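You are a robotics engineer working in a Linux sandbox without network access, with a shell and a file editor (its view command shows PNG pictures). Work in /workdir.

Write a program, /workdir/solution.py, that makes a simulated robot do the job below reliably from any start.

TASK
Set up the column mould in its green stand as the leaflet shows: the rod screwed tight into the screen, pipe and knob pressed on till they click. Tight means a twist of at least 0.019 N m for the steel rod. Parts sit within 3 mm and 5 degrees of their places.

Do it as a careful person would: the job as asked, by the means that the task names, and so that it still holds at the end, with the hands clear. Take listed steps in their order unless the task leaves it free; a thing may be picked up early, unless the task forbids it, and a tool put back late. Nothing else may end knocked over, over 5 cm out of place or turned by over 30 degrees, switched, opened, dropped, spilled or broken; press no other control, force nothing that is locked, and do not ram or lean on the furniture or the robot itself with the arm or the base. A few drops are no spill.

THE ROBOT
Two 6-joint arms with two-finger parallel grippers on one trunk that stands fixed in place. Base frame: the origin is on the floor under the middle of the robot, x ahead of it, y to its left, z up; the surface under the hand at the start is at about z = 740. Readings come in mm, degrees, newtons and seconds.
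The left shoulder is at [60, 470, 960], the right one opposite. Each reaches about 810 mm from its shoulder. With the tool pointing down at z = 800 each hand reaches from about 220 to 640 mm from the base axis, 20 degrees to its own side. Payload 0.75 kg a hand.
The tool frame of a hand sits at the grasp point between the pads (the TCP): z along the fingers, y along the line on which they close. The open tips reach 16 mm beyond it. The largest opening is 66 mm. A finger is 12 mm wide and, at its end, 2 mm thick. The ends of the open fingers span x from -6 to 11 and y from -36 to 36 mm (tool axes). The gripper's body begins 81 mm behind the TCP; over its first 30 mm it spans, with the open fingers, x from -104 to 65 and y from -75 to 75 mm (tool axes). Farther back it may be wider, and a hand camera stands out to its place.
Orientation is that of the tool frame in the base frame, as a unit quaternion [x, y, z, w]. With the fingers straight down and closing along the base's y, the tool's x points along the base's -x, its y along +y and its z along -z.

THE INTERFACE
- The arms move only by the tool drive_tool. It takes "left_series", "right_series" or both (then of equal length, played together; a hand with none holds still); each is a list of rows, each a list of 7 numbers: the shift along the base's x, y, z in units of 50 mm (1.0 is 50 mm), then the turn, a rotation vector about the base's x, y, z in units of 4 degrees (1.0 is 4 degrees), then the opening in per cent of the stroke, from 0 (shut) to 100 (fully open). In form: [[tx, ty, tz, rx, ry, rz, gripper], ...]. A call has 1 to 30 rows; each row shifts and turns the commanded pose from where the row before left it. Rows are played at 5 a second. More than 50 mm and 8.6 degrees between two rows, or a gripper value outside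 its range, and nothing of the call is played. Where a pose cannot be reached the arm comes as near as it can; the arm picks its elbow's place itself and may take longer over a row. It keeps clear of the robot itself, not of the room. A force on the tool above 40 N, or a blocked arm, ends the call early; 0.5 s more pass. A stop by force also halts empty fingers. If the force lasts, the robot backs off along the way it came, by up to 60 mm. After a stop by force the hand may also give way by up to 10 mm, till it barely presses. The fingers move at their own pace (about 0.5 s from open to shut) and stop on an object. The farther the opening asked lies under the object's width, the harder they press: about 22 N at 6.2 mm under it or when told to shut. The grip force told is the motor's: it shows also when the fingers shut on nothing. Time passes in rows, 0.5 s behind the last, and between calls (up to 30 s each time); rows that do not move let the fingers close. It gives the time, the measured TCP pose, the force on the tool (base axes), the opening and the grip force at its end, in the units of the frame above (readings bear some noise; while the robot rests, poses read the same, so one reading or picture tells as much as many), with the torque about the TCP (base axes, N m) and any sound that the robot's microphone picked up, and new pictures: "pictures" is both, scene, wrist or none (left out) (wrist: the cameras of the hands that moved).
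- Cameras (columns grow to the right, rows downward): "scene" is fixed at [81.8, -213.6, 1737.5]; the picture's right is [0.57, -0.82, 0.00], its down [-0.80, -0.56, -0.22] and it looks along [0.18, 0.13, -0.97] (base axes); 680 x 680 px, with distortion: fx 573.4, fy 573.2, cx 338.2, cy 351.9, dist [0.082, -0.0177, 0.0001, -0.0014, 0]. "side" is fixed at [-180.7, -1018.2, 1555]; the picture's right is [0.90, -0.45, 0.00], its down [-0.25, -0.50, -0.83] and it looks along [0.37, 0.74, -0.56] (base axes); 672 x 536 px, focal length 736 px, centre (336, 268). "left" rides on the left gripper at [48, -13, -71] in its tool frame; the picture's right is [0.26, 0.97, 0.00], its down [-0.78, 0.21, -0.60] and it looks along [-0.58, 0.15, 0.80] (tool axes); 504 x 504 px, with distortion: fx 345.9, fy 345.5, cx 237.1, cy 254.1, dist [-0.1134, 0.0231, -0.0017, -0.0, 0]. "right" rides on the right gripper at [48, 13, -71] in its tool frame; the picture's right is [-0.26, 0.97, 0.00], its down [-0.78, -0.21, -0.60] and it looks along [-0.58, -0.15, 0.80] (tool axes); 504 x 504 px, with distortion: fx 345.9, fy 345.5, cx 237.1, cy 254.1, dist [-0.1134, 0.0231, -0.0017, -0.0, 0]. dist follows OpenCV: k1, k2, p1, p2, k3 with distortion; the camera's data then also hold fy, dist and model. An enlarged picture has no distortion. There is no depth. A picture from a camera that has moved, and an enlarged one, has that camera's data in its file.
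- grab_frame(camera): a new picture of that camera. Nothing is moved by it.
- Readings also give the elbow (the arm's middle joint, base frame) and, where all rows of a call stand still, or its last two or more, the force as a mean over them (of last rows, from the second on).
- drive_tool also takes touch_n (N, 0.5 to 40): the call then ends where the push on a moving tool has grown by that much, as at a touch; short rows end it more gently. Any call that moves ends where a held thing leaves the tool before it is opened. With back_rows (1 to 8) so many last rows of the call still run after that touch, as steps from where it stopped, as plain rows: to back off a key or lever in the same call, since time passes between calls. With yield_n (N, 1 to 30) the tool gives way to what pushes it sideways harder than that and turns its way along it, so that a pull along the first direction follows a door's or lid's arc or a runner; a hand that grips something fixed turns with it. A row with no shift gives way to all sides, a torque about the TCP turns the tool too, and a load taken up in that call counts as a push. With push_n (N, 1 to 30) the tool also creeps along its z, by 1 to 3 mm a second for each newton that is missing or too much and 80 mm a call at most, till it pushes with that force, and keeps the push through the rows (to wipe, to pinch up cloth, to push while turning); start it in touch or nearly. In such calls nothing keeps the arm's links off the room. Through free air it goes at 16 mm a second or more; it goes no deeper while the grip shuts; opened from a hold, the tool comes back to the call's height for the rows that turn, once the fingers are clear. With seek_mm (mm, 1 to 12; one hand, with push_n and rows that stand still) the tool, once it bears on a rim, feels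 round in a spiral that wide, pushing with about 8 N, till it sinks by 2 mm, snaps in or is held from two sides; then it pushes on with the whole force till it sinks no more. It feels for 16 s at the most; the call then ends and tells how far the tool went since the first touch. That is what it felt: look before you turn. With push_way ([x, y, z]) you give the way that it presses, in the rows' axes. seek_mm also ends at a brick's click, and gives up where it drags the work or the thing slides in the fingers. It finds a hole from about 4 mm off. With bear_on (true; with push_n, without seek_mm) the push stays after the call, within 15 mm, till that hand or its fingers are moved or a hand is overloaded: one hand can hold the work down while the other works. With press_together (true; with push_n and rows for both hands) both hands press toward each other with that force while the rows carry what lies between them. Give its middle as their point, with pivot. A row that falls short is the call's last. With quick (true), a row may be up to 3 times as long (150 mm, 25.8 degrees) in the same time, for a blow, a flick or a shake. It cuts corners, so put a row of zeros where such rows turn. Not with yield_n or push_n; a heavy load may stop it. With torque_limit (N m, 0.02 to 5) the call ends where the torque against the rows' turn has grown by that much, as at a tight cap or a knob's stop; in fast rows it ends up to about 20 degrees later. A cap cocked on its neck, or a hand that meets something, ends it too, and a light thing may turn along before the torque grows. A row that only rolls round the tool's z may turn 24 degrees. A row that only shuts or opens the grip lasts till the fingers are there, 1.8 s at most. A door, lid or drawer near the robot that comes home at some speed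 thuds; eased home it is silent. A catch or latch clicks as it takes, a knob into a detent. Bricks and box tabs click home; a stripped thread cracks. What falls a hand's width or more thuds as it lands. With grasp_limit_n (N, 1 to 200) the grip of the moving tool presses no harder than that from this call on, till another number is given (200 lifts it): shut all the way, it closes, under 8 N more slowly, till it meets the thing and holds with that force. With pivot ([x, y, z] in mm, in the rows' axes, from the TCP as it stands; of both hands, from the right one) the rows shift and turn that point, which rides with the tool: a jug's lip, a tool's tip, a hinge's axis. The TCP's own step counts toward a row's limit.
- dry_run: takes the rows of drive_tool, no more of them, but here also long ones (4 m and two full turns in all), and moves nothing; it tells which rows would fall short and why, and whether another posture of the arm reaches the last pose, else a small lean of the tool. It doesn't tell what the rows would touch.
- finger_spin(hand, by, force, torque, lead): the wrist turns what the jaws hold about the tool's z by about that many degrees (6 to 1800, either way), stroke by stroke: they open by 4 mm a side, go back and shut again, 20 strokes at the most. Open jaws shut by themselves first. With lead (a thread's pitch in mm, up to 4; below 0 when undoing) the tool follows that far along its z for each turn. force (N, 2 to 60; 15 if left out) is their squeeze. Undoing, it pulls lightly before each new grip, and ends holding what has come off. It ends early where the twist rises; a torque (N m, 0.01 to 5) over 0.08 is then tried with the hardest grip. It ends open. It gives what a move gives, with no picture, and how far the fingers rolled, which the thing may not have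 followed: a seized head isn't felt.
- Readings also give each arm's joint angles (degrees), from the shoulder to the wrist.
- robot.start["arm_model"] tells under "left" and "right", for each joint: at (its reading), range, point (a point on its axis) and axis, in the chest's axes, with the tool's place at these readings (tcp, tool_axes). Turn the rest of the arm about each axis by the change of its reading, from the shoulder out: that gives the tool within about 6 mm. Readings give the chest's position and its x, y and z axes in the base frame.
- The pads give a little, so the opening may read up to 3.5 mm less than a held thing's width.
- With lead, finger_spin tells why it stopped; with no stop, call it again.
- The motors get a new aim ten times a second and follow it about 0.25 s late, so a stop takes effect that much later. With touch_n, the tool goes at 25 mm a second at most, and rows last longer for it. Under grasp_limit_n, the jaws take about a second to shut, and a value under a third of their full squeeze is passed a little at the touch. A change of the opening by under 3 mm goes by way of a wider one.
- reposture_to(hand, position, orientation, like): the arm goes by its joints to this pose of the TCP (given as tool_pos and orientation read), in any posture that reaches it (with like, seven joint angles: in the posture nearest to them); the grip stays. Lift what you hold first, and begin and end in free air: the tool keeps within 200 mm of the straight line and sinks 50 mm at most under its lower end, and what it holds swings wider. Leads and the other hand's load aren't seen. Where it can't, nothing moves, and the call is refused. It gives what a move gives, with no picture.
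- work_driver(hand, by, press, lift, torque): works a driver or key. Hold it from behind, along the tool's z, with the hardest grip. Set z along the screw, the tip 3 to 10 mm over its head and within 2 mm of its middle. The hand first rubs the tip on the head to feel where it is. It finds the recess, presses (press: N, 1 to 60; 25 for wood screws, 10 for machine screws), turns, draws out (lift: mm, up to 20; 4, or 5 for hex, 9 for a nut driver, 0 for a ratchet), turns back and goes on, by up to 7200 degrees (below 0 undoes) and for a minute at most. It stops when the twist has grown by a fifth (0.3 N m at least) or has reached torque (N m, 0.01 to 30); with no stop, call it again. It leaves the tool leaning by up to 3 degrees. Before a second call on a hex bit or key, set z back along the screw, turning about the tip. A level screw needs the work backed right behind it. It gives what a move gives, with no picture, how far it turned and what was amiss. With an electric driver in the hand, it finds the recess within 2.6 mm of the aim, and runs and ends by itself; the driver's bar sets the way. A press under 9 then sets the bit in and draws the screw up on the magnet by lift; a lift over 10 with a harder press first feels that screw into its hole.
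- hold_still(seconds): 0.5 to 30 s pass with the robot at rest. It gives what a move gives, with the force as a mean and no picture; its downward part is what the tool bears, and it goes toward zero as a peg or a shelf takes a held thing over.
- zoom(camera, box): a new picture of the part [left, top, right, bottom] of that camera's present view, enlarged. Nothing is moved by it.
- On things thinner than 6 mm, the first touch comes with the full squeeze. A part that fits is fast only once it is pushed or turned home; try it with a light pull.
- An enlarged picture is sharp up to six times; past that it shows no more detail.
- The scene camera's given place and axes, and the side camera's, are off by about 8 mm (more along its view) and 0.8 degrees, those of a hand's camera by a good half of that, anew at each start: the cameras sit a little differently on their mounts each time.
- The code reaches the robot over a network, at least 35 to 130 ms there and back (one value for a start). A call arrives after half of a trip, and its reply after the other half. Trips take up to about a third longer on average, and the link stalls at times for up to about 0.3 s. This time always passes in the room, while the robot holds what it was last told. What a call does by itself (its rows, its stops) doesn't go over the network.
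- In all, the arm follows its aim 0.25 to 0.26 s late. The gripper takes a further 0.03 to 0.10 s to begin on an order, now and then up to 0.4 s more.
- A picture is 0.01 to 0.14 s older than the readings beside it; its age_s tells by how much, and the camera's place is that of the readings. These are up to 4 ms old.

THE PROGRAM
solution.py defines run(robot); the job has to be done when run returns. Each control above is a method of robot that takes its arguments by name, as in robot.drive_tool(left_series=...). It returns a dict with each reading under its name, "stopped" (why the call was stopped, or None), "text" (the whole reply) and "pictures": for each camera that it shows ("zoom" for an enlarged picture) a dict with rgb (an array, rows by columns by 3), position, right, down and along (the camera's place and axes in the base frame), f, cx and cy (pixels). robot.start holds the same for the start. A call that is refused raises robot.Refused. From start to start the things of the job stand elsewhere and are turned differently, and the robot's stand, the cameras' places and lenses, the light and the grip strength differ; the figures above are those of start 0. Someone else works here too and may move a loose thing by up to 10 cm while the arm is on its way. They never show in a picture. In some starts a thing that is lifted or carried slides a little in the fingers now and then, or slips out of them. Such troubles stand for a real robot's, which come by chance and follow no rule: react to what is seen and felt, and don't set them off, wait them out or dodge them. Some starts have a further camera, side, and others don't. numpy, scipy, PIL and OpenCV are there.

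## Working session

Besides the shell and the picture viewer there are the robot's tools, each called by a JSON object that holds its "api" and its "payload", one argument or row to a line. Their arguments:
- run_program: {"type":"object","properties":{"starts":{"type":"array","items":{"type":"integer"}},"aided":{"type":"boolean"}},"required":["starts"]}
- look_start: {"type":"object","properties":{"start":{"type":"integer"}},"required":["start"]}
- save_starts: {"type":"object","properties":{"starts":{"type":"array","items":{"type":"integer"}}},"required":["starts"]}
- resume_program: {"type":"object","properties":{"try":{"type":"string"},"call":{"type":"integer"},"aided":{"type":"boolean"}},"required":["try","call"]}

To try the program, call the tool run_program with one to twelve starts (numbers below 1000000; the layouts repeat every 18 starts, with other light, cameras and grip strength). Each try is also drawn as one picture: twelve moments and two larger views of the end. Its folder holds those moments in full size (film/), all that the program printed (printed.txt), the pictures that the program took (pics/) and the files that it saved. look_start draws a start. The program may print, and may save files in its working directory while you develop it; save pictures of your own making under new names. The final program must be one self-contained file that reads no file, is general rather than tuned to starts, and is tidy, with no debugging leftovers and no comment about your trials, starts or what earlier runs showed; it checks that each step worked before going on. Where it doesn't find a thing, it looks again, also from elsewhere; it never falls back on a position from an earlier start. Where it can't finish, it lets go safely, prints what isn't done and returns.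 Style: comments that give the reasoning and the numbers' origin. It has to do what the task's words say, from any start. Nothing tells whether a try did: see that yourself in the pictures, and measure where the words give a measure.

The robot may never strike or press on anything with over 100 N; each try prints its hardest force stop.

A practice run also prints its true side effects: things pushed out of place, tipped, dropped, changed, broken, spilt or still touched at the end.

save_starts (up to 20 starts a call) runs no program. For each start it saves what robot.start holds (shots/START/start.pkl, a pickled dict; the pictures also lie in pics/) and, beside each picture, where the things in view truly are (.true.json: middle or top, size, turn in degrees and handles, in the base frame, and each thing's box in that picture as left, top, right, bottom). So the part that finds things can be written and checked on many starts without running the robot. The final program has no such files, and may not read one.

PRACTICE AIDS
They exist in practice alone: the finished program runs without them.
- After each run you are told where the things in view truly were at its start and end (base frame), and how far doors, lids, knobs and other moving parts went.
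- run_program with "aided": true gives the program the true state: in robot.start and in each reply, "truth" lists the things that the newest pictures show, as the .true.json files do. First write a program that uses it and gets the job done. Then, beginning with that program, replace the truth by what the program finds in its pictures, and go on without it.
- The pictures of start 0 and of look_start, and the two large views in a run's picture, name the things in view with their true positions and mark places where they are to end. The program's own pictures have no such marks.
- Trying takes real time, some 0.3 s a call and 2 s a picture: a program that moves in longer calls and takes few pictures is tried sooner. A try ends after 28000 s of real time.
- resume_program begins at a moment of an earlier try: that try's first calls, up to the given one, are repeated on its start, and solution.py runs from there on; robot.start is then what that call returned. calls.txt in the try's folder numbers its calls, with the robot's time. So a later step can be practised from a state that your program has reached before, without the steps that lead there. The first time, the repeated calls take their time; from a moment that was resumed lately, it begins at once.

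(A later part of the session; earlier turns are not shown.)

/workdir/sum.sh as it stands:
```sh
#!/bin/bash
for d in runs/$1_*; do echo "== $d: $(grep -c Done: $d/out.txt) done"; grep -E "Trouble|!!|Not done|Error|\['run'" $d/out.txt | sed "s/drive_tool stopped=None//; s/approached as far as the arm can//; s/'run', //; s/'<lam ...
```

```bash
cd /workdir && cat src/f_job.py
```

```text
# ---------------------------------------------------------------- the job

# For each part: the rims that it must get past, as the part that takes it and the height of its
# foot in the mould when the two meet.
ENTRIES = {"cup": [("stand", 24)], "screen": [("cup", 40)], "rod": [("screen", 40)], "pipe": [("cup", 40)],
           "guide": [("rod", 200), ("pipe", 128)], "collar": [("guide", 139)], "knob": [("rod", 210)]}
# Where a part is tried in turn, from the axis as measured; the chamfers catch about 1.5 mm.
SEARCH = [np.zeros(3)] * 3 + [1.7 * level(a) for a in (0, 180, 90, 270)]
CLICKING = ("pipe", "knob")
SNAP_FORCE = 8  # the most (N) that these are pressed with at first; they click at 2 to 5 N


class Job(Bench):

    def __init__(self, robot):
        super().__init__(robot)
        self.twists = []  # of each stroke on the rod

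    def driver(self):
        """The arm that fetches and turns the rod."""
        return min(self.arms, key=lambda arm: norm(arm.shoulder - self.things["holder"].foot))

    def prepare(self):
        """Calibrates the hand cameras on the fingers, and the scene camera on a hand's view of the stand."""
        self.survey("holder")
        for arm in self.arms:
            for bearing in (0, 45, -30):
                self.park(bearing)
                if arm.calibrate():
                    break
            else:
                raise Trouble(f"the {arm.side} camera does not make out the fingers")
        if "stand" not in self.things:
            self.survey("stand")
        _, arm, rot = self.plan(self.things["stand"])
        self.overlook(arm, self.things["stand"], rot)
        sighted = self.sight(arm, arm.look(), "stand")
        self.survey("stand")
        self.bias = self.bias + (sighted.foot - self.things["stand"].foot) * [1, 1, 0]

    def shift(self, name, *dislike):
        """Stands a loose part elsewhere."""
        _, arm, rot = self.plan(self.things[name])
        self.pick(arm, name, rot)
        self.put_down(arm, *dislike)
        self.park()

    def draw_stand(self):
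        """Slides the stand, too heavy to lift, to where a hand can turn the rod from straight above."""
        self.empty_hands()
        self.survey("stand")
        start, places = self.things["stand"].foot, (AREA + self.bias).reshape(-1, 3)

        def off_track(points, ends):
            way = ends - start
            share = np.clip(((points - start) * way).sum(-1) / np.maximum(norm(way) ** 2, 1), 0, 1)
            return norm(points - start - share[..., None] * way) - RADIUS["stand"]

        cost = norm(places - start) / 200 + (np.maximum(85 - self.room.ravel(), 0) / 5) ** 2
        for arm in self.arms:  # pointing down a hand is at ease up to 460 mm, leaning up to 560 mm
            far = np.maximum(norm((places - arm.shoulder)[:, :2]) - (460 if arm is self.driver() else 560), 0) / 60
            cost += far ** 2 + (arm is self.driver()) * far ** 6
        in_way = {name: off_track(body.foot, places) - FOOTPRINT[name][1] < min(20, norm(body.foot - start) - 135)
                  if name == "holder" else off_track(body.foot, places) - RADIUS[name] < 20
                  for name, body in self.things.items() if name not in ("stand", "rod")}
        best = np.argmin(cost + sum(blocks * (100 if name == "holder" else 0.7) for name, blocks in in_way.items()))
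        goal = Body("stand", places[best], UP)
        if norm(goal.foot - start) < 20:
            return
        for name in [name for name, blocks in in_way.items() if blocks[best]]:
            self.shift(name, lambda spots: (np.maximum(160 - off_track(spots, goal.foot), 0) / 50) ** 4)
        _, arm, rot = self.plan(self.things["stand"], goal)
        self.overlook(arm, self.things["stand"], rot)
        stand = self.sight(arm, arm.look(), "stand").seat("stand")
        if norm((stand.foot - start)[:2]) > 30:
            raise Trouble("the stand has been moved")
        # Pinching the socket's wall on the leading side lets the stand trail instead of swinging round.
        stand = self.grasp(arm, stand, rot, jaws=PINCH + [0, np.copysign(33.5, (start - goal.foot) @ rot[:, 1]), 0])
        way = (goal.foot - stand.foot) * [1, 1, 0]
        arm.move(arm.pos + way + 12 * unit(way), pace=5)  # under that pull the soft joints trail by 12 mm
        self.things["stand"] = goal
        arm.relax()
        self.release(arm)
        arm.move(arm.pos + UP * 35, pace=10)
        self.overlook(arm, goal, rot)
        if norm((self.sight(arm, arm.look(), "stand").foot - goal.foot)[:2]) > 30:
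            raise Trouble("the stand did not come all the way")

    # ---- putting a part in

    def make_way(self, part):
        """Moves loose parts that keep the hands from this one."""
        cost = self.plan(part)[0]
        for name, body in list(self.things.items()):
            if cost > DETOUR and name not in (part.name, "stand", "holder", "rod") and norm(body.foot - part.foot) < 200:
                del self.things[name]
                without, self.things[name] = self.plan(part)[0], body
                if without + self.plan(body)[0] + DETOUR < cost:
                    self.shift(name, lambda spots: (np.maximum(260 - norm(spots - part.foot), 0) / 50) ** 2)
                    cost = without

    def fetch(self, name):
        """Picks a part up, unless it is in a hand already. Gives that arm."""
        for arm in self.arms:
            if arm.load:
                if self.failures > 1:
                    self.survey("stand")
                return arm
        self.survey(name)
        self.make_way(self.things[name])
        cost, arm, rot = self.plan(self.things[name], self.mould().seat(name))
        if name != "rod" and cost > self.plan(self.things[name])[0] + DETOUR:  # no one grip suits both ends
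            self.shift(name)
            _, arm, rot = self.plan(self.things[name], self.mould().seat(name))
        self.pick(arm, name, rot)
        return arm

    def parts(self, mould, but=None):
        return [mould.seat(name) for name in self.built if name != but]

    def side_view(self, arm, others=()):
        """The mould as a hand sees it from the side."""
        mould = self.mould()
        rot = downward(heading(mould.foot - arm.shoulder) + (0, 20, -20)[self.failures % 3], 30)
        pos = mould.at(40) - rot @ FAR_VIEW
        if norm(arm.pos - pos) > 40 or arm.grip < STROKE:
            arm.grip = STROKE
            self.travel(arm, pos, rot)
        return self.sight(arm, arm.look(), "stand", others)

    def watch(self, arm, mould):
        """Where the mould is for a hand whose load hides it, as the other hand sees them both."""
        other, held = self.arms[arm is self.arms[0]], self.check_load(arm)
        seen = self.side_view(other, [held])
        load = held.moved(seen.foot - mould.foot)
        view = other.look_closely(seen.seat("stand"), load)
        load = measure(view, load, [seen], slack=15)
        seen = measure(view, seen, [load], slack=2, tilt=1)
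        return seen.turned(turn_of(swing(load.axis, held.axis)), load.foot).moved(held.foot - load.foot)

    def aim(self, arm, mould, taker):
        """Measures load and mould closely. Gives the mould, and the axis of the part that takes the load."""
        if arm.load.name == "pipe":
            return (self.watch(arm, mould),) * 2
        view = arm.look_closely(mould, arm.from_tool(arm.load))
        held = self.check_load(arm, view, [mould])
        mould = refine(view, mould, [held], slack=7, tilt=1)
        part = mould.seat(taker)
        part = refine(arm.look_closely(part), part, [held, *self.parts(mould, but=taker)],
                      slack=5 if taker == "screen" else 1.5, height=0.5, tilt=0.2)
        return mould, mould.moved(mould.offset(part.at(HEIGHT[taker]))[0])

    def tries(self, arm, mould, taker, entry):
        """Feeds the load on to a rim, anew each time. Yields the axis, and the load where it got to."""
        line = mould
        for aside in SEARCH:
            arm.feed(arm.load.foot, line, entry + 20, step=9 if arm.load.name == "guide" else 18)
            arm.feed(arm.load.foot, line.moved(aside), entry + 8, step=5)
            mould, line = self.aim(arm, mould, taker)
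            if line.moved(aside).takes(arm.from_tool(arm.load), np.inf, aside=4, tilt=2.5):
                arm.feed(arm.load.foot, line.moved(aside), entry - 6)
                yield line, self.check_load(arm, others=[mould])
            arm.poise(line, entry + 11)
        raise Trouble(f"the {arm.load.name} does not go in")

    def bring(self, name):
        """Brings a part just over the mould. Gives the arm, and the mould as it sees it."""
        arm = self.fetch(name)
        mould = self.carry_over(arm, "stand")
        arm.poise(mould, HEIGHT[mould.name] + 16)
        return arm, mould

    def lay_in(self, name):
        """Feeds a part in till it is past the rims that it could catch on. Gives the arm and the axis."""
        arm, line = self.bring(name)
        for taker, entry in ENTRIES[name]:
            for line, held in self.tries(arm, line, taker, entry):
                if line.takes(held, entry - 3.5, aside=6, tilt=5):
                    break
        return arm, line

    def let_down(self, arm, force):
        """Feeds the load straight on till it bears with that force (N) or clicks, and lets go."""
        heard = len(self.sounds)
        arm.feed(arm.load.foot, arm.from_tool(arm.load), -20, force, step=2)
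        if "snap" not in self.sounds[heard:]:
            arm.relax()
        self.release(arm)

    def sits(self, part, line):
        """Whether a part is in its place; the screen has 4 mm of play till the pipe is in."""
        return line.takes(part, SEATS[part.name] + 2.5, aside=6.5 if part.name == "screen" else 4, tilt=5)

    def inspect(self, name):
        """Looks for a part in the mould. Gives the arm and axes to pinch it, the mould, and the part or None."""
        seat = self.mould().seat(name)
        _, arm, rot = self.plan(seat, seat)
        mould = self.side_view(arm, [] if name in self.built else [seat])
        seat = mould.seat(name)
        part, share = fit(arm.look_closely(seat), seat, self.parts(mould, but=name), slack=10, tilt=5)
        # A better match than usual is asked, as the mould has other rims of the same size.
        return arm, rot, mould, part if share > 0.72 else None

    def take_hold(self, arm, rot, mould, part):
        self.overlook(arm, Body("mould to " + max(part.name, self.built[-1], key=ORDER.index), mould.foot, UP), rot)
        arm.load = arm.to_tool(self.grasp(arm, part, rot, self.parts(mould, but=part.name)))

    def retake(self, name):
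        """Looks in the mould for a part that is missing. True if it sits; else it is taken out."""
        if name in self.things or not self.failures or any(arm.load for arm in self.arms):
            return False
        self.survey("stand")
        if name != "rod" and name in self.things and norm(self.things[name].foot - self.mould().foot) > 100:
            return False
        self.things.pop(name, None)
        arm, rot, mould, part = self.inspect(name)
        if part and name != "rod" and self.sits(part, mould):
            return True
        if part:
            self.take_hold(arm, rot, mould, part)
            self.get_clear(arm)
        return False

    def ease_screen(self, arm, line):
        """Lifts the screen by its rod and stirs it, till the pipe drops off its rim; then holds the pipe again."""
        arm.move(line.seat("rod").at(GRIPS["rod"][0] + 15) - arm.rot @ PINCH, pace=8)
        rod = self.regrip(arm, line.seat("rod"), [line.seat("pipe")])
        foot = arm.to_tool(rod).foot
        arm.stir(UP * 9 - line.offset(rod.foot)[0], 4)
        arm.feed(foot, line, SEATS["rod"] - 8, force=1, step=5)
        self.release(arm, gap=STROKE)
        arm.load = arm.to_tool(self.regrip(arm, line.seat("pipe"), self.parts(line)))

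    def put_in(self, name):
        """Puts a part in its place. One that does not click falls its last 2 mm, so as not to jolt the rest."""
        if not self.retake(name):
            heard = len(self.sounds)
            arm, line = self.lay_in(name)
            arm.feed(arm.load.foot, line, SEATS[name] + 2, force=0)
            for count in range({"pipe": 4, "knob": 1}.get(name, 0)):
                if count and "snap" not in self.sounds[heard:]:
                    self.ease_screen(arm, line)
                if "snap" not in self.sounds[heard:]:
                    self.let_down(arm, SNAP_FORCE + 2 * count)
            if arm.load:
                self.release(arm, gap=9 if name == "screen" else 18)  # the cup leaves the fingers little room
            arm.move(arm.pos + UP * 40, pace=8)
            part = line.seat(name)
            if not self.sits(measure(arm.look_closely(part), part, self.parts(line), slack=6), line):
                raise Trouble(f"the {name} does not sit in its place")
            self.get_clear(arm)
        self.built.append(name)

    def fast(self):
        """How many parts are clicked home, by what has been heard."""
        return self.sounds.count("snap") - self.sounds.count("pop")

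    def secure(self):
        """Sees to it that pipe and knob are clicked home: a slight push from the side pops the pipe again."""
        due = sum(name in self.built for name in CLICKING)
        for name in ["knob", "collar"] if "knob" in self.built else self.built[-1:]:
            if self.fast() < due:
                self.survey("stand")
                arm, rot, mould, _ = self.inspect(name)
                self.take_hold(arm, rot, mould, mould.seat(name))
                if self.fast() < due:
                    self.let_down(arm, SNAP_FORCE + 3 * self.failures)
                self.get_clear(arm)
        if self.fast() < due:
            raise Trouble("a click is missing")

    # ---- the rod

    def start_rod(self):
        """Starts the rod's thread. It is not let go till the screen hangs on it, or it might topple."""
        self.retake("rod")
        arm, mould = self.bring("rod")
        for line, _ in self.tries(arm, mould, *ENTRIES["rod"][0]):
            rot = arm.rot
            arm.screw(arm.load, line, 120, force=4)
            arm.move(arm.pos + UP * 16, pace=3)
            rod = self.check_load(arm)
            view = arm.look_closely(line.seat("cup"))
            cup = refine(view, line.seat("cup"), [rod, *self.parts(line, but="cup")], slack=6)
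            hanging = Body("screen", rod.at(-21), rod.axis)
            screen, share = fit(view, hanging.moved(UP * -5), [cup, rod], slack=6, height=10)
            if share > GOOD_MATCH and norm(screen.foot - hanging.foot) < cup.offset(screen.foot)[1] - 4:
                break
            arm.move(*arm.holding(rod, 0, rot), pace=5)
        arm.move(*arm.holding(cup, 29, arm.rot), pace=3)
        self.let_down(arm, 2)
        self.built.append("rod")
        arm.move(arm.pos + UP * 80, pace=8)

    def tighten_rod(self):
        """Turns the rod, stroke by stroke, till the screen turns along against the cup's friction."""
        self.survey("stand")
        arm = self.driver()
        rot = downward(heading(self.things["stand"].foot - arm.shoulder))
        arm.grip = STROKE
        self.travel(arm, self.mould().at(HEIGHT["mould to rod"] + 45) - rot @ PINCH, rot)
        mould = self.sight(arm, arm.look(), "stand")
        arm.true_roll()
        arm.roll_to(-155)
        others, jaws = self.parts(mould, but="rod"), Body("rod", PINCH, -UP)
        rod = self.grasp(arm, mould.seat("rod"), arm.rot, others)
        for _ in range(10):
            force = 4 if len(self.twists) < 7 else 7
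            line = Body("rod", arm.from_tool(jaws).foot, UP)
            arm.bear(PINCH, force - arm.push())
            self.twists.append(arm.screw(jaws, line, 160 - arm.q[5], force))
            arm.relax()
            self.release(arm, gap=20)
            if len(self.twists) >= 7 and self.twists[-1] > min(self.twists) + 0.025:
                arm.roll_to(0)
                arm.move(arm.pos + UP * 80, pace=8)
                return
            arm.roll_to(-155)
            rod = self.regrip(arm, rod, others)
        raise Trouble("the rod's twist does not rise")

    # ---- getting clear

    def seated(self, arm):
        """Whether a hand holds a part that is fast in the mould, or counts as built."""
        name = arm.load.name
        return name in self.built or name in CLICKING and self.fast() > CLICKING.index(name)

    def get_clear(self, arm):
        """Lifts a hand out of whatever it was working on. It keeps a load that is not yet in the mould."""
        if arm.grip == 0 and (not arm.load or arm.width < GRIPS[arm.load.name][1] - 6 or self.seated(arm)):
            arm.relax()
            self.release(arm, gap=9)
        rise = min(45, 900 - arm.pos[2])
        if "stand" in self.things and norm(self.mould().offset(arm.pos)[0]) < 50:
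            lowest = min(arm.pos[2] - 17, arm.from_tool(arm.load).foot[2] if arm.load else np.inf)
            rise = TABLE + HEIGHT[self.mould().name] + 40 - lowest
        if rise > 0:
            arm.move(arm.pos + UP * rise, pace=10)

    def empty_hands(self):
        for arm in self.arms:
            if arm.load:
                self.put_down(arm)

    def recover(self):
        """Makes ready for another try. After three that failed, a part that can stand is gripped afresh."""
        for arm in self.arms:
            self.get_clear(arm)
            if self.failures == 3 and arm.load and arm.load.name != "rod":
                self.put_down(arm)


def run(robot):
    job = Job(robot)
    steps = [("finding the stand", job.prepare),
             ("bringing the stand within reach", job.draw_stand),
             ("the cup in the stand", lambda: job.put_in("cup")),
             ("the screen in the cup", lambda: job.put_in("screen")),
             ("the rod in the screen", job.start_rod),
             ("the rod screwed tight", job.tighten_rod),
             ("the pipe in the cup", lambda: job.put_in("pipe")),
             ("the pipe clicked home", job.secure),
             ("the guide on the pipe", lambda: job.put_in("guide")),
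             ("the pipe still fast under the guide", job.secure),
             ("the collar in the guide", lambda: job.put_in("collar")),
             ("the pipe still fast under the collar", job.secure),
             ("the knob on the rod", lambda: job.put_in("knob")),
             ("pipe and knob clicked home", job.secure)]
    while steps and job.failures < 6:
        try:
            if job.failures:
                job.recover()
            steps[0][1]()
            job.failures = 0
            print("Done:", steps.pop(0)[0])
        except (Trouble, robot.Refused) as trouble:
            job.failures += 1
            print(f"Trouble with {steps[0][0]}: {trouble}")
    try:
        if steps:
            job.recover()
            job.empty_hands()
        job.park()
    except (Trouble, robot.Refused) as trouble:
        print("Trouble getting clear:", trouble)
    if steps:
        print("Not done:", "; ".join(name for name, _ in steps))
```

```bash
cd /workdir && cat src/b_vision.py src/d_find.py
```

```text
# ---------------------------------------------------------------- pictures

class View:
    """A picture with its camera's model."""

    def __init__(self, picture):
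        self.rgb = np.ascontiguousarray(picture["rgb"], np.uint8)
        self.pos = np.array(picture["position"], float)
        self.axes = Rotation.from_matrix([picture[k] for k in ("right", "down", "along")]).as_matrix()
        self.f = np.array([picture["f"], picture.get("fy", picture["f"])], float)
        self.centre = np.array([picture["cx"], picture["cy"]]) - 0.5
        self.dist = np.array(picture.get("dist", np.zeros(5)), float)
        self.size = np.array(self.rgb.shape[1::-1])
        self.smooth = cv2.GaussianBlur(self.rgb.astype(np.float32), (0, 0), 0.7)
        self.blind = np.zeros(self.rgb.shape[:2], np.uint8)

    def project(self, points):
        local = (np.asarray(points, float) - self.pos) @ self.axes.T
        depth = np.maximum(local[..., 2], 1.0)
        x, y = local[..., 0] / depth, local[..., 1] / depth
        k1, k2, p1, p2, k3 = self.dist
        r2 = np.minimum(x * x + y * y, 2.0)  # the lens model only holds within the picture
        k = 1 + r2 * (k1 + r2 * (k2 + r2 * k3))
        bent = [x * k + 2 * p1 * x * y + p2 * (r2 + 2 * x * x), y * k + p1 * (r2 + 2 * y * y) + 2 * p2 * x * y]
        return np.stack(bent, -1) * self.f + self.centre

    def ray(self, pixels):
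        flat = (np.asarray(pixels, float) - self.centre) / self.f
        straight = cv2.undistortPoints(flat.reshape(-1, 1, 2), np.eye(3), self.dist).reshape(flat.shape)
        return unit(np.concatenate([straight, np.ones(flat.shape[:-1] + (1,))], -1) @ self.axes)

    def on_level(self, pixels, z):
        ray = self.ray(pixels)
        return self.pos + ray * (z - self.pos[2]) / np.minimum(ray[..., 2:], -0.01)

    def scale(self, point):
        """Pixels to the millimetre at a point."""
        return self.f[0] / max((point - self.pos) @ self.axes[2], 20.0)

    def sample(self, image, pixels):
        at = np.rint(np.clip(pixels, 0, self.size - 1)).astype(int)
        return image[at[..., 1], at[..., 0]]

    def shows(self, pixels):
        inside = ((pixels > 3) & (pixels < self.size - 4)).all(-1)
        return inside & (self.sample(self.blind, pixels) == 0)

    def normals(self, points, tangents):
        """Where edge points lie in the picture, and the edges' normals there."""
        pixels = self.project(points)
        return pixels, unit(self.project(points + 0.1 * tangents) - pixels)[:, ::-1] * [1, -1]

    def effects(self, points, tangents, motions):
        """How far (px) each motion takes each edge point across its edge."""
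        pixels, normals = self.normals(points, tangents)
        return np.stack([((self.project(points + 1e-3 * m) - pixels) * normals).sum(1) * 1e3 for m in motions], 1)

    def edges_along(self, pixels, normals, reach):
        """Along each normal: how far off (px) the clearest colour steps lie, and how clear (0 to 1)."""
        steps = np.arange(-reach - 3.5, reach + 3.51, 0.5)
        line = 0
        for aside in (-2, 0, 2):
            start = pixels + aside * normals[:, ::-1] * [1, -1]
            at = (start[:, None] + steps[:, None] * normals[:, None]).astype(np.float32)
            line = line + cv2.remap(self.smooth, at[..., 0], at[..., 1], cv2.INTER_CUBIC,
                                    borderMode=cv2.BORDER_REPLICATE) / 3
        slope = norm(line[:, 2:] - line[:, :-2])
        before, here, after = slope[:, 5:-7], slope[:, 6:-6], slope[:, 7:-5]
        # An edge stands out from the slope 3 px away, a shadow does not; grain reaches 2 grey levels.
        rise = np.maximum(here - np.minimum(slope[:, :-12], slope[:, 12:]) - 2, 0) * (here >= after) * (here > before)
        vertex = np.clip(0.25 * (before - after) / np.minimum(before - 2 * here + after, -1e-6), -0.25, 0.25)
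        best = np.argsort(-rise, 1)[:, :2 + reach // 4]
        return np.take_along_axis(steps[7:-7] + vertex, best, 1), np.take_along_axis(rise / (rise + 4), best, 1)

    def likely_shifts(self, points, tangents, slack, depth_slack, count=3):
        """The shifts, within the slack (mm), that best lay a set of edge points on edges."""
        middle = points.mean(0)
        scale, sight = self.scale(middle), unit(middle - self.pos)
        pixels, normals = self.normals(points, tangents)
        step = max(1.5, slack * scale / 16)
        soft = cv2.GaussianBlur(np.sqrt(self.smooth), (0, 0), 0.8 * step)  # the root lifts dark edges
        du, dv = (cv2.Sobel(soft, -1, *order) * step for order in ((1, 0), (0, 1)))
        side = np.arange(-np.ceil(slack * scale / step), slack * scale / step + 1) * step / scale
        across = np.stack(np.meshgrid(side, side), -1).reshape(-1, 2) @ self.axes[:2]
        growth = norm(self.project(points + sight) - pixels).mean()
        layers = int(min(6, np.ceil(depth_slack * growth / step)))
        shifts = np.vstack([across + d * sight for d in np.linspace(-depth_slack, depth_slack, 2 * layers + 1)])
        at = self.project(points + shifts[:, None])
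        du, dv = self.sample(du, at), self.sample(dv, at)
        normals = normals.astype(np.float32)
        over = norm(du * normals[:, :1] + dv * normals[:, 1:])
        along = norm(du * normals[:, 1:] - dv * normals[:, :1])
        score = ((over - along) / (over + along + 4) * self.shows(at)).sum(1)
        found = []
        for _ in range(count):
            best = score.argmax()
            found.append(shifts[best])
            score[norm(at[:, ::8] - at[best, ::8]).mean(1) < 2.5 * step] = -np.inf
        return found


def section_edges(section, eye):
    """Edge points of a solid of revolution seen from eye, in its own axes.

    Gives points, tangents and whether each is an outline (one face turned to the eye and one away)
    rather than a crease, which only shows by its shading.
    """
    along = np.roll(section, -1, 0) - section
    way = unit(along)
    around = (np.arange(96) + 0.5) * 2 * np.pi / 96
    far, bearing = np.hypot(*eye[:2]), np.arctan2(eye[1], eye[0])
    facing = (way[:, 1:] * (far * np.cos(around - bearing) - section[:, :1])
              - way[:, :1] * (eye[2] - section[:, 1:])) > 0
    rows = []
    for i, (r, h) in enumerate(section):
        bend = np.degrees(np.arctan2(way[i - 1, 0] * way[i, 1] - way[i - 1, 1] * way[i, 0], way[i - 1] @ way[i]))
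        outline = (facing[i] != facing[i - 1]) & (bend > 0)
        keep = (outline | (facing[i] & facing[i - 1] & (abs(bend) > 35))) & (r > 0)
        c, s = np.cos(around[keep]), np.sin(around[keep])
        rows.append(np.c_[r * c, r * s, h + 0 * c, -s, c, 0 * c, outline[keep]])
        if way[i, 1] > 0.1 and norm(along[i]) > 3:
            graze = (r + way[i, 0] / way[i, 1] * (eye[2] - h)) / max(far, 1e-6)
            count = int(norm(along[i]))
            rs, hs = (section[i] + (np.arange(count)[:, None] + 0.5) / count * along[i]).T
            for sign in (1, -1) if abs(graze) < 1 else ():
                c, s = np.cos(bearing + sign * np.arccos(graze)), np.sin(bearing + sign * np.arccos(graze))
                rest = np.tile([way[i, 0] * c, way[i, 0] * s, way[i, 1], 1], (count, 1))
                rows.append(np.c_[rs * c, rs * s, hs, rest])
    rows = np.vstack(rows)
    return rows[:, :3], rows[:, 3:6], rows[:, 6] > 0


def hides(body, eye, points):
    """Which of the points the body hides from the eye."""
    axes = basis(body.axis)
    p = (points - body.foot) @ axes.T
    length, d = norm(eye - points), unit(eye - points) @ axes.T
    hit = np.zeros(len(p), bool)
    for section in SECTIONS[body.name]:
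        for (r0, h0), (r1, h1) in zip(section, np.roll(section, -1, 0)):
            if h0 == h1:
                t = (h0 - p[:, 2]) / (d[:, 2] + 1e-12)
                r = norm(p[:, :2] + t[:, None] * d[:, :2])
                hit |= (t > 0.6) & (t < length) & ((r - r0) * (r - r1) < 0)
            elif max(r0, r1) > 0:
                k = (r1 - r0) / (h1 - h0)
                r = r0 + k * (p[:, 2] - h0)
                a = (d[:, :2] ** 2).sum(1) - (k * d[:, 2]) ** 2 + 1e-12
                b = (p[:, :2] * d[:, :2]).sum(1) - k * d[:, 2] * r
                square = b * b - a * ((p[:, :2] ** 2).sum(1) - r * r)
                for sign in (1, -1):
                    t = (sign * np.sqrt(np.maximum(square, 0)) - b) / a
                    h = p[:, 2] + t * d[:, 2]
                    hit |= (square > 1e-3) & (t > 0.6) & (t < length) & ((h - h0) * (h - h1) < 0)
    return hit


def visible_edges(view, body, others):
    axes = basis(body.axis)
    eye = axes @ (view.pos - body.foot)
    points, tangents, outline = map(np.concatenate, zip(*(section_edges(s, eye) for s in EDGED[body.name])))
    # The screen's boss is a hexagon: good for hiding things, but not round.
    keep = (body.name != "screen") | (np.abs(norm(points[:, :2]) - 7.9) > 0.1)
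    points, tangents = points @ axes + body.foot, tangents @ axes
    pixels = view.project(points)
    keep &= view.shows(pixels)
    # One point for each 4 px of edge, so that near and far count by their size in the picture.
    keep[1:] &= np.diff(np.cumsum(norm(np.diff(pixels, axis=0))) // 4, prepend=-1) > 0
    for solid in (body, *others):
        keep[keep] = ~hides(solid, view.pos, points[keep])
    return points[keep], tangents[keep], outline[keep]


def edge_step(view, points, tangents, weights, motions, reach, trust, expected):
    """The amounts of some motions that best lay edge points on the picture's edges within reach (px).

    trust (1 / spread) and expected tell what is known of the amounts beforehand. Rims have several
    edges side by side, so robust least squares start from many guesses. Also gives each point's match.
    """
    offsets, clear = view.edges_along(*view.normals(points, tangents), reach)
    effect, prior = view.effects(points, tangents, motions), np.diag(trust ** 2)
    weights = weights * min(1, 50 / weights.sum())  # neighbouring points err together
    scatter = np.linalg.cholesky(np.linalg.inv(effect.T @ effect / len(points) / (reach / 4) ** 2 + prior))
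    steps = np.random.default_rng(0).normal(size=(1 + 5 * (reach - 2), len(trust))) @ scatter.T
    steps[0] = 0
    for spread in np.geomspace(max(reach / 3, 1), 0.8, 7):
        miss = offsets - (steps @ effect.T)[..., None]
        match = clear / (1 + (miss / spread) ** 2)
        aims, match = offsets[np.arange(len(points)), match.argmax(2)], match.max(2)
        weighted = effect.T * (weights * match ** 2)[:, None]
        steps = np.linalg.solve(weighted @ effect + prior, weighted @ aims[..., None] + (prior @ expected)[:, None])[..., 0]
    best = np.argmax(match @ weights - norm((steps - expected) * trust) ** 2)
    return steps[best], match[best]


def first_guesses(view, guess, others, pivot, slack, height, tilt):
    """Yields the guess, upright and then tilted each way, shifted to where it meets most edges."""
    u, v, _ = basis(guess.axis)
    for way in (0 * u, u, -u, v, -v) if tilt > 1 else (0 * u,):
        body = guess.turned(tilt * way, guess.at(pivot))
        points, tangents, outline = visible_edges(view, body, others)
        some = np.flatnonzero(outline)[::max(1, outline.sum() // 70)]
        if len(some):
            yield from map(body.moved, view.likely_shifts(points[some], tangents[some], slack, height))


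def fit(view, guess, others=(), slack=4.0, height=None, tilt=3.0):
    """Fits a part's edges to a picture. Gives the body and the share of its outline that matched.

    slack and height (mm) and tilt (degrees) say how far off the guess may be; others may hide it.
    """
    height = slack if height is None else height
    trust = 1 / np.array([slack, slack, height, tilt, tilt])
    points, _, outline = visible_edges(view, guess, others)
    least = max(12, outline.sum() / 2)  # a pose that hides most of the outline would match too easily
    if outline.sum() < least:
        return guess, 0.0
    pivot = guess.offset(points[outline].mean(0))[1]
    best, best_score, best_share = guess, 0, 0.0
    for count, body in enumerate(first_guesses(view, guess, others, pivot, slack, height, tilt), 1):
        for reach in (14, 8, 4, 2):
            points, tangents, outline = visible_edges(view, body, others)
            if outline.sum() < least:
                break
            axes, middle, weights = basis(body.axis), body.at(pivot), np.where(outline, 1.0, 0.2)
            back = np.r_[axes @ (guess.at(pivot) - middle), axes[:2] @ np.degrees(np.cross(body.axis, guess.axis))]
            step, match = edge_step(view, points, tangents, weights, body.motions(points, pivot), reach, trust, back)
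            body = body.turned(step[3:] @ axes[:2], middle).moved(step[:3] @ axes)
        else:
            score = np.average(match, weights=weights) - 0.01 * norm(back * trust) ** 2
            if score > best_score:
                best, best_score, best_share = body, score, np.mean(match[outline] > 0.15)
        if count % 3 == 0 and best_share > 0.95 - 0.015 * count:
            break
    return best, best_share


def doubt(view, body, others):
    """The variance (square mm) that a fit would leave in the place of the body's top.

    Errors of neighbouring edge points go together, so each is taken to be as bad as 2 px.
    """
    points, tangents, outline = visible_edges(view, body, others)
    effect = view.effects(points, tangents, body.motions(points, HEIGHT[body.name]))[outline] / 2
    return np.trace(np.linalg.inv(effect.T @ effect + np.diag([0.02, 0.02, 0.02, 0.3, 0.3]))[:3, :3])


# ---------------------------------------------------------------- finding things by colour

# Hue (degrees), how far it may stray, and least saturation, all relative to the grey of the table.
PAINTS = {"stand": (151, 25, 0.15), "screen": (32, 13, 0.55), "guide": (207, 20, 0.3),
          "collar": (53, 9, 0.6), "knob": (3, 14, 0.4), "holder": (39, 9, 0.28)}
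# Half the width of what is sure to have that colour, and of all of it: the holder's foot is square.
FOOTPRINT = {name: (0.9 * r, r) for name, r in RADIUS.items()} | {"holder": (40, 64)}


def grid(low, high, step):
    """Points on the table."""
    x, y = np.meshgrid(*(np.arange(a, b, step) for a, b in zip(low[:2], high[:2])), indexing="ij")
    return np.stack([x, y, np.full(x.shape, TABLE)], -1)


AREA_STEP = 5
AREA = grid((170, -600), (800, 600), AREA_STEP)  # all that the hands can reach in front of the robot
MIDDLE = grid((330, -300), (520, 300), 10)       # where most of what shows is sure to be table


class Colours:
    """A picture's colours relative to the table's, which takes out exposure and colour cast."""

    def __init__(self, view, table):
        self.view = view
        logs, pixels = np.log(view.smooth + 8), view.project(table.reshape(-1, 3))
        seen = view.shows(pixels)
        logs -= np.median(view.sample(logs, pixels[seen] if seen.any() else pixels), 0)
        red, yellow = logs @ [1, -0.5, -0.5], logs @ [0, 0.866, -0.866]
        self.light, self.saturation = logs.mean(-1), np.hypot(red, yellow)
        self.hue = np.degrees(np.arctan2(yellow, red))

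    def spot(self, name, places):
        """Of these places, the one where the part's colour is best ringed by bare table, and how well."""
        view, places = self.view, places.reshape(-1, 1, 3)
        ring = np.array([level(a) for a in range(0, 360, 15)])
        # The outline runs round the foot on the near side and round the top on the far side.
        rise = np.clip(0.5 + 2 * unit((places - view.pos) * [1, 1, 0])[:, 0] @ ring.T, 0, 1)[..., None]
        top = UP * (10 if name in ("stand", "holder", "screen") else HEIGHT[name])
        inner, outer = FOOTPRINT[name]
        on = view.project(places + inner * ring + top)
        off = view.project(np.hstack([places + (outer + gap) * ring + rise * top for gap in (10, 18)]))

        light = view.sample(self.light, off)
        ground = np.clip(np.median(light, 1, keepdims=True), -0.5, 0.3)
        bare = (np.abs(light - ground + 0.07) < 0.27) & (view.sample(self.saturation, off) < 0.15)
        spread = np.ones((2 * int(2.5 * view.scale(places.mean((0, 1))) + 0.8) + 1,) * 2, np.uint8)
        if name in PAINTS:
            hue, stray, saturation = PAINTS[name]
            mask = (np.abs((self.hue - hue + 180) % 360 - 180) < stray) & (self.saturation > saturation)
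            painted = view.sample(cv2.dilate(mask.astype(np.uint8), spread), on)
        else:
            contrast = {"cup": -0.6, "pipe": 0.4}[name]
            extreme = view.sample(cv2.dilate(np.where(self.saturation < 0.2, self.light / contrast, -9), spread), on)
            painted = extreme - ground / contrast > 1

        def share(good, pixels):
            seen = view.shows(pixels)
            return (good * seen).sum(1) / np.maximum(seen.sum(1), 0.6 * seen.shape[1])

        score = share(painted, on) ** 3 * share(bare, off) ** 1.5
        found = []
        while len(found) < 4 and score.max() > 0.2:
            away = norm(places[:, 0] - places[score.argmax(), 0])
            plateau = (score >= 0.9 * score.max()) & (away < 25)
            found.append((Body(name, places[plateau, 0].mean(0), UP), score.max()))
            score[away < outer + 20] = 0
        return found

    def find(self, name, places):
        """The part, roughly, if it stands at one of these places."""
        found, least = None, 0.4
        for body, score in self.spot(name, places):
            if name not in PAINTS:  # there is much else that is black or white, so the shape must match too
                body, share = fit(self.view, body, slack=8, height=3, tilt=0.5)
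                score *= 1.8 * share ** 2
            if score > least:
                found, least = body, score
        return found

    def room(self, things):
        """For each point of the area: how far (mm) it is to what is neither table nor one of the things."""
        view = self.view
        free = ((np.abs(self.light + 0.05) < 0.4) & (self.saturation < 0.15)).astype(np.uint8)
        for body in things:
            outline = body.surface(margin=FOOTPRINT[body.name][1] - RADIUS[body.name] + 15)
            cv2.fillConvexPoly(free, cv2.convexHull(view.project(outline).astype(np.int32)), 1)
        pixels = view.project(AREA)
        free = cv2.medianBlur(view.sample(free, pixels) * view.shows(pixels), 3)
        return cv2.distanceTransform(np.pad(free, 1), cv2.DIST_L2, 5)[1:-1, 1:-1] * AREA_STEP
```

```bash
cd /workdir && cat tools/dev.py; cat tools/off.py; cat pics.sh; ./sum.sh 043; ls runs/043_start6 | head -30
```

```text
# ================= development hooks (not in the final program)
import pickle, time, os, builtins, traceback
np.set_printoptions(precision=1, suppress=True, linewidth=200)
DEV = dict(calls=0, base=0, t=0, stop=None, troubles=0, max_troubles=4)
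_out = open('out.txt', 'w')
class Halt(BaseException): pass
def log(*a):
    builtins.print(f"[{DEV['calls']}]", *a, file=_out, flush=True)
def print(*a):
    log(*a, f"(t={DEV['t']})")
    s = ' '.join(map(str, a))
    if s.startswith('Trouble with'):
        log(''.join(traceback.format_exc().splitlines(True)[3::2][:-1]).replace('  File "', '').replace('\n', ' | ')[-400:] if False else [f.name for f in traceback.extract_tb(__import__('sys').exc_info()[2]) if f.name != 'w'])
        DEV['troubles'] += 1
        if DEV['troubles'] > DEV['max_troubles']: raise Halt()
    if DEV['stop'] and s.startswith('Done: ' + DEV['stop']): raise Halt()
def truth(r):
    return {t['name'].split()[-1]: t for t in r.get('truth', [])}
def tbody(T, n):
    return Body(n, np.array([*T[n]['centre'][:2], T[n]['foot_top_z'][0]], float), UP)
def tstr(*names):
    T = DEV.get('T', {})
    return '; '.join(f"{n} {T[n]['centre'][:2]} z{T[n]['foot_top_z'][0]} t{T[n]['tilt']} y{T[n]['yaw']}" for n in names if n in T)
def draw(view, body, others, im):
    p, t, o = visible_edges(view, body, others)
    if len(p):
        px, nr = view.normals(p, t); off, st = view.edges_along(px, nr, 2)
        for a, g, k in zip(px, (st / (1 + (off / .8) ** 2)).max(1) > 0.15, o):
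            cv2.circle(im, tuple(np.rint(a * 16).astype(int)), 12 if k else 6, (255, 255, 0) if g else (255, 0, 255), -1, cv2.LINE_AA, 4)
    return int(o.sum())
def canvas(view):
    return (255 * (view.rgb[..., ::-1] / 255) ** 0.7).astype(np.uint8).copy()
_fit = fit
def fit(view, guess, others=(), *a, **k):
    others = list(others)
    body, share = _fit(view, guess, others, *a, **k)
    if view.pos[2] > 1400: return body, share
    if not hasattr(view, 'im'):
        view.im = canvas(view); view.tag = f"v{DEV['calls']:04d}"; view.fits = []
        if os.path.exists(view.tag + '.jpg'): view.tag += 'b'
    n = draw(view, body, others, view.im); cv2.imwrite(view.tag + '.jpg', view.im)
    pack = lambda b: (b.name, b.foot, b.axis)
    view.fits.append((pack(guess), [pack(o) for o in others], a, k, pack(body), share))
    pickle.dump(dict(png=cv2.imencode('.png', view.rgb)[1], blind=cv2.imencode('.png', view.blind)[1], fits=view.fits,
                     **{n: getattr(view, n) for n in ('pos', 'axes', 'f', 'centre', 'dist')}), open(view.tag + '.pkl', 'wb'))
    log(f"   fit {body.name} {body.foot} tilt {np.degrees(body.axis[:2])} q {share:.2f} n {n} moved {body.foot - guess.foot} | {tstr('stand' if 'mould' in body.name else body.name)}")
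    return body, share
class Spy:
    def __init__(self, robot):
        self._r = robot; self.start = robot.start; self.Refused = robot.Refused; self.last = robot.start; DEV['T'] = truth(robot.start)
    def __getattr__(self, name):
        f = getattr(self._r, name)
        def call(**k):
            DEV['calls'] += 1
            r = f(**k); self.last = r; DEV['t'] = r.get('time', DEV['t']); DEV['T'] = truth(r) or DEV['T']
            ex = [l for l in r['text'].split('\n') if not l.startswith(('left_', 'right_', 'left joints', 'right joints', 'chest', 'time'))]
            if name in ('grab_frame', 'zoom'): ex = [l for l in ex if 'heard' in l]
            if ex or r.get('stopped'): log(f"   !! {name} stopped={r.get('stopped')}", ex)
            if name == 'grab_frame' and k['camera'] == 'scene':
                pickle.dump(dict(pic={**r['pictures']['scene'], 'rgb': cv2.imencode('.png', r['pictures']['scene']['rgb'])[1]}, T=truth(r)), open(f"s{DEV['calls']:04d}.pkl", 'wb'))
            return r
        return call
def hook(cls, name, after):
    f = getattr(cls, name)
    def w(self, *a, **k):
        r = f(self, *a, **k); after(self, r, *a, **k); return r
    setattr(cls, name, w)
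def _step(tag):
    def f(a, r, point, *x, **k):
        line = DEV.get('line'); name = a.load.name if a.load else line.name if line else ''
        o, h = line.offset(a.pos + a.rot @ point) if line else (a.pos + a.rot @ point, a.pos[2])
        log(f"      . {tag} {name} miss {o[:2]} h {h:.1f} push {a.push():.1f} F {np.array(a.reply[a.side + '_ft_force'])} w {a.width} | {tstr(name)}")
    return f
hook(Arm, 'nudge', _step('n')); hook(Arm, 'bear', _step('b'))
_feed = Arm.feed
def feed(a, point, line, height, *x, **k):
    DEV['line'] = line; c = DEV['calls']
    try: r = _feed(a, point, line, height, *x, **k)
    finally: DEV['line'] = None
    name = a.load.name if a.load else line.name
    if DEV['calls'] > c: log(f"  feed {name} to {height}: {r:.1f} n {DEV['calls'] - c} miss {line.offset(a.pos + a.rot @ point)[0][:2]} push {a.push():.1f} | {tstr(name)}")
    return r
Arm.feed = feed
hook(Arm, 'screw', lambda a, r, held, line, *x, **k: log(f"  screw twist {r:.3f} miss {line.offset(a.from_tool(held).foot)[0][:2]} z {a.pos[2]} push {a.push():.1f} | {tstr('rod', 'screen', 'cup')}"))
hook(Arm, 'stir', lambda a, r, *x, **k: log(f"  stir | {tstr('rod', 'screen', 'pipe', 'cup')}"))
hook(Body, 'takes', lambda l, r, b, below, **k: log(f"  takes {b.name} {r} off {l.offset(b.foot)[0][:2]} h {l.offset(b.foot)[1]:.1f}<{below} tilt {angle(b.axis, l.axis):.1f}"))
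hook(Arm, 'follow', lambda a, r, poses, *x, **k: log(f"      . move {a.side} {a.pos} err {a.pos - poses[-1][0]} {norm(turn_of(a.rot @ poses[-1][1].T)):.1f} F {np.array(a.reply[a.side + '_ft_force'])}"))
hook(Arm, 'set_grip', lambda a, r, w: log(f"  grip {a.side} {w:.0f} -> {a.width}"))
hook(Arm, 'level_by', lambda a, r, b: log(f"  skew {a.side} {turn_of(a.skew)}"))
hook(Arm, 'calibrate', lambda a, r: log(f"  calibrate {a.side} {r} {a.camera_place}"))
hook(Bench, 'plan', lambda s, r, a, b=None, *x, **k: log(f"  plan {a.name} {a.foot[:2]}->{(b or a).foot[:2]} {r[1].side} cost {r[0]:.1f} lean {angle(r[2][:, 2], -UP):.0f} yaw {heading(r[2][:, 1]) - 90 - heading(a.foot - r[1].shoulder):.0f}"))
hook(Bench, 'viewpoint', lambda s, r, arm, pos, rot, body: log(f"  viewpoint {r - pos} yaw {heading(rot[:, 1]) - 90 - heading(pos - arm.shoulder):.0f} doubt {doubt(arm.view(arm.picture, (r, rot)), body, [arm.load.moved(r, rot)]):.2f}"))
hook(Bench, 'check_load', lambda s, r, arm, *x, **k: log(f"  load {arm.load.name} pinch {arm.load.offset(PINCH)[0]} h {arm.load.offset(PINCH)[1]:.1f} axis {np.degrees(np.arcsin(arm.load.axis[:2]))} w {arm.width}"))
hook(Job, 'watch', lambda s, r, arm, m: log(f"  watch off {r.offset(arm.from_tool(arm.load).foot)} moved {r.foot - m.foot} | {tstr('pipe', 'cup', 'screen')}"))
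hook(Bench, 'survey', lambda s, r, w: log("  survey", w, 'bias', s.bias[:2], {n: (b.foot[:2] - (DEV['T'][n]['centre'][:2] if n in DEV['T'] else 0)).round().astype(int).tolist() for n, b in s.things.items()}))
def state(job):
    pack = lambda b: b and (b.name, b.foot.tolist(), b.axis.tolist())
    return dict(calls=DEV['calls'], things={n: pack(b) for n, b in job.things.items()}, built=job.built, bias=job.bias.tolist(),
                extra={k: v for k, v in vars(job).items() if k in ('twists', 'failures')}, sounds=job.sounds,
                arms=[dict(load=pack(a.load), grip=a.grip, **{k: getattr(a, k).tolist() for k in ('aim', 'skew', 'camera_place', 'camera_axes')}) for a in job.arms])
_init = Job.__init__
def _job_init(job, robot):
    _init(job, robot); DEV['job'] = job
    S = DEV.get('resume')
    if S:
        unpack = lambda b: b and Body(b[0], np.array(b[1]), np.array(b[2]))
        DEV['calls'] = S['calls']
        job.things = {n: unpack(b) for n, b in S['things'].items()}; job.built = S['built']; job.bias = np.array(S['bias']); vars(job).update(S['extra']); job.sounds[:] = S.get('sounds', ['snap'] * ('pipe' in S['built']))
        for a, d in zip(job.arms, S['arms']):
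            a.load, a.grip = unpack(d['load']), d['grip']
            for k in ('aim', 'skew', 'camera_place', 'camera_axes'): setattr(a, k, np.array(d[k]))
            a.read(robot.start); a.look()
Job.__init__ = _job_init
_print = print
def print(*a):
    if a[0] == 'Done:':
        DEV['done'] = DEV.get('done', 0) + 1
        open(f"state{DEV['done']}.txt", 'w').write(repr({**state(DEV['job']), 'done': DEV['done']}).replace('np.float64', '').replace('np.', ''))
    _print(*a)
_run = run
def run(robot):
    DEV['done'] = DEV.get('resume', {}).get('done', 0)
    try: _run(Spy(robot))
    except Halt: log('HALT')
    except Exception: log(traceback.format_exc()); builtins.print('EXC')
    builtins.print('done', DEV['done'], 'troubles', DEV['troubles'], 'calls', DEV['calls'], 't', DEV['t'], 'cpu', round(time.process_time()))
import glob
exec(''.join(open(f).read() for f in sorted(glob.glob('/workdir/src/[a-z]_*.py'))))
import pickle
np.set_printoptions(precision=2, suppress=True, linewidth=200)
def loadv(f):
    d = pickle.load(open(f, 'rb')); v = View.__new__(View)
    v.rgb = cv2.imdecode(d['png'], 1); v.blind = cv2.imdecode(d['blind'], 0)
    for n in ('pos', 'axes', 'f', 'centre', 'dist'): setattr(v, n, d[n])
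    v.size = np.array(v.rgb.shape[1::-1]); v.smooth = cv2.GaussianBlur(v.rgb.astype(np.float32), (0, 0), 0.7)
    v.fits = [(Body(*g), [Body(*x) for x in o], a, k, Body(*b), s) for g, o, a, k, b, s in d['fits']]
    return v
def overlay(v, bodies, k=2, box=None, gamma=0.7, dots=True):
    im = cv2.resize((255 * (v.rgb[..., ::-1] / 255) ** gamma).astype(np.uint8), None, fx=k, fy=k, interpolation=cv2.INTER_CUBIC)
    for b in bodies:
        p, t, o = visible_edges(v, b, [x for x in bodies if x is not b])
        if not len(p): continue
        px, nr = v.normals(p, t); off, st = v.edges_along(px, nr, 2)
        for a, g, ol in zip(px, (st / (1 + (off / .8) ** 2)).max(1) > 0.15, o):
            cv2.circle(im, tuple(np.rint(((a + .5) * k - .5) * 16).astype(int)), 20 if ol else 12, (255, 255, 0) if g else (255, 0, 255), -1, cv2.LINE_AA, 4)
    if box is not None: im = im[max(0,int(box[1] * k)):int(box[3] * k), max(0,int(box[0] * k)):int(box[2] * k)]
    return im
def around(v, b, m=1.3):
    px = np.clip(v.project(visible_edges(v, b, [])[0]), 0, v.size); c = (px.min(0) + px.max(0)) / 2; h = (px.max(0) - px.min(0)).max() / 2 * m
    return (*(c - h), *(c + h))
import sys; sys.path.insert(0, '/workdir/tools')
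from mont import mont
#!/bin/bash
# ./pics.sh dir cols size calls...
d=runs/$1; [ -d $d ] || d=$(ls -d runs/$1* | tail -1); c=$2; s=$3; shift 3
python3 tools/mont.py tmp/a.png $c $s $(for n in "$@"; do ls $d/v$(printf %04d $n)*.jpg; done)
== runs/043_start13: 14 done
[478] !! ['heard: snap']
[648] !! ['heard: snap']
== runs/043_start2: 14 done
[517] !! ["right hand out of reach, : row 1 (row 1: the arm can't take that pose from this posture; short by 6.0 mm and 1.0 degrees)"]
[523] !! ['right hand out of reach, : row 2 (row 2: joint 4 at its end (1 is at the shoulder); short by 8.0 mm and 2.0 degrees)']
[581] !! ['heard: snap']
[591] !! ['right hand out of reach, : row 12 (row 12: joint 4 at its end (1 is at the shoulder); short by 9.0 mm and 3.0 degrees)']
[759] !! ['heard: snap']
== runs/043_start4: 14 done
[27] Trouble with bringing the stand within reach: the guide is not seen near its place (t=48.0)
[27] ['draw_stand', 'shift', 'pick', 'sight']
[514] !! ['heard: snap']
[669] Trouble with the knob on the rod: the stand is not seen near its place (t=858.0)
[669] ['put_in', 'lay_in', 'bring', 'carry_over', 'sight']
[695] !! ['heard: snap']
== runs/043_start6: 6 done
[423] Trouble with the pipe in the cup: the stand is not seen near its place (t=580.3)
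[423] ['put_in', 'lay_in', 'bring', 'carry_over', 'sight']
[426] Trouble with the pipe in the cup: the stand is not seen near its place (t=584.3)
[426] ['put_in', 'lay_in', 'bring', 'carry_over', 'sight']
[436] Trouble with the pipe in the cup: the stand is not seen near its place (t=602.3)
[436] ['put_in', 'lay_in', 'bring', 'carry_over', 'sight']
[479] Trouble with the pipe in the cup: the stand is not seen near its place (t=672.1)
[479] ['put_in', 'lay_in', 'bring', 'carry_over', 'sight']
[489] Trouble with the pipe in the cup: the stand is not seen near its place (t=689.8)
[489] ['put_in', 'lay_in', 'bring', 'carry_over', 'sight']
[499] Trouble with the pipe in the cup: the stand is not seen near its place (t=707.5)
[499] ['put_in', 'lay_in', 'bring', 'carry_over', 'sight']
[515] Not done: the pipe in the cup; the pipe clicked home; the guide on the pipe; the pipe still fast under the guide; the collar in the guide; the pipe still fast under the collar; the kno
calls.txt
film
film.png
out.txt
pics
printed.txt
s0008.pkl
s0021.pkl
s0022.pkl
s0086.pkl
s0133.pkl
s0186.pkl
s0251.pkl
s0397.pkl
s0431.pkl
s0453.pkl
s0484.pkl
s0494.pkl
solution.py
state1.txt
state2.txt
state3.txt
state4.txt
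state5.txt
state6.txt
v0015.jpg
v0015.pkl
v0016.jpg
v0016.pkl
v0027.jpg
```

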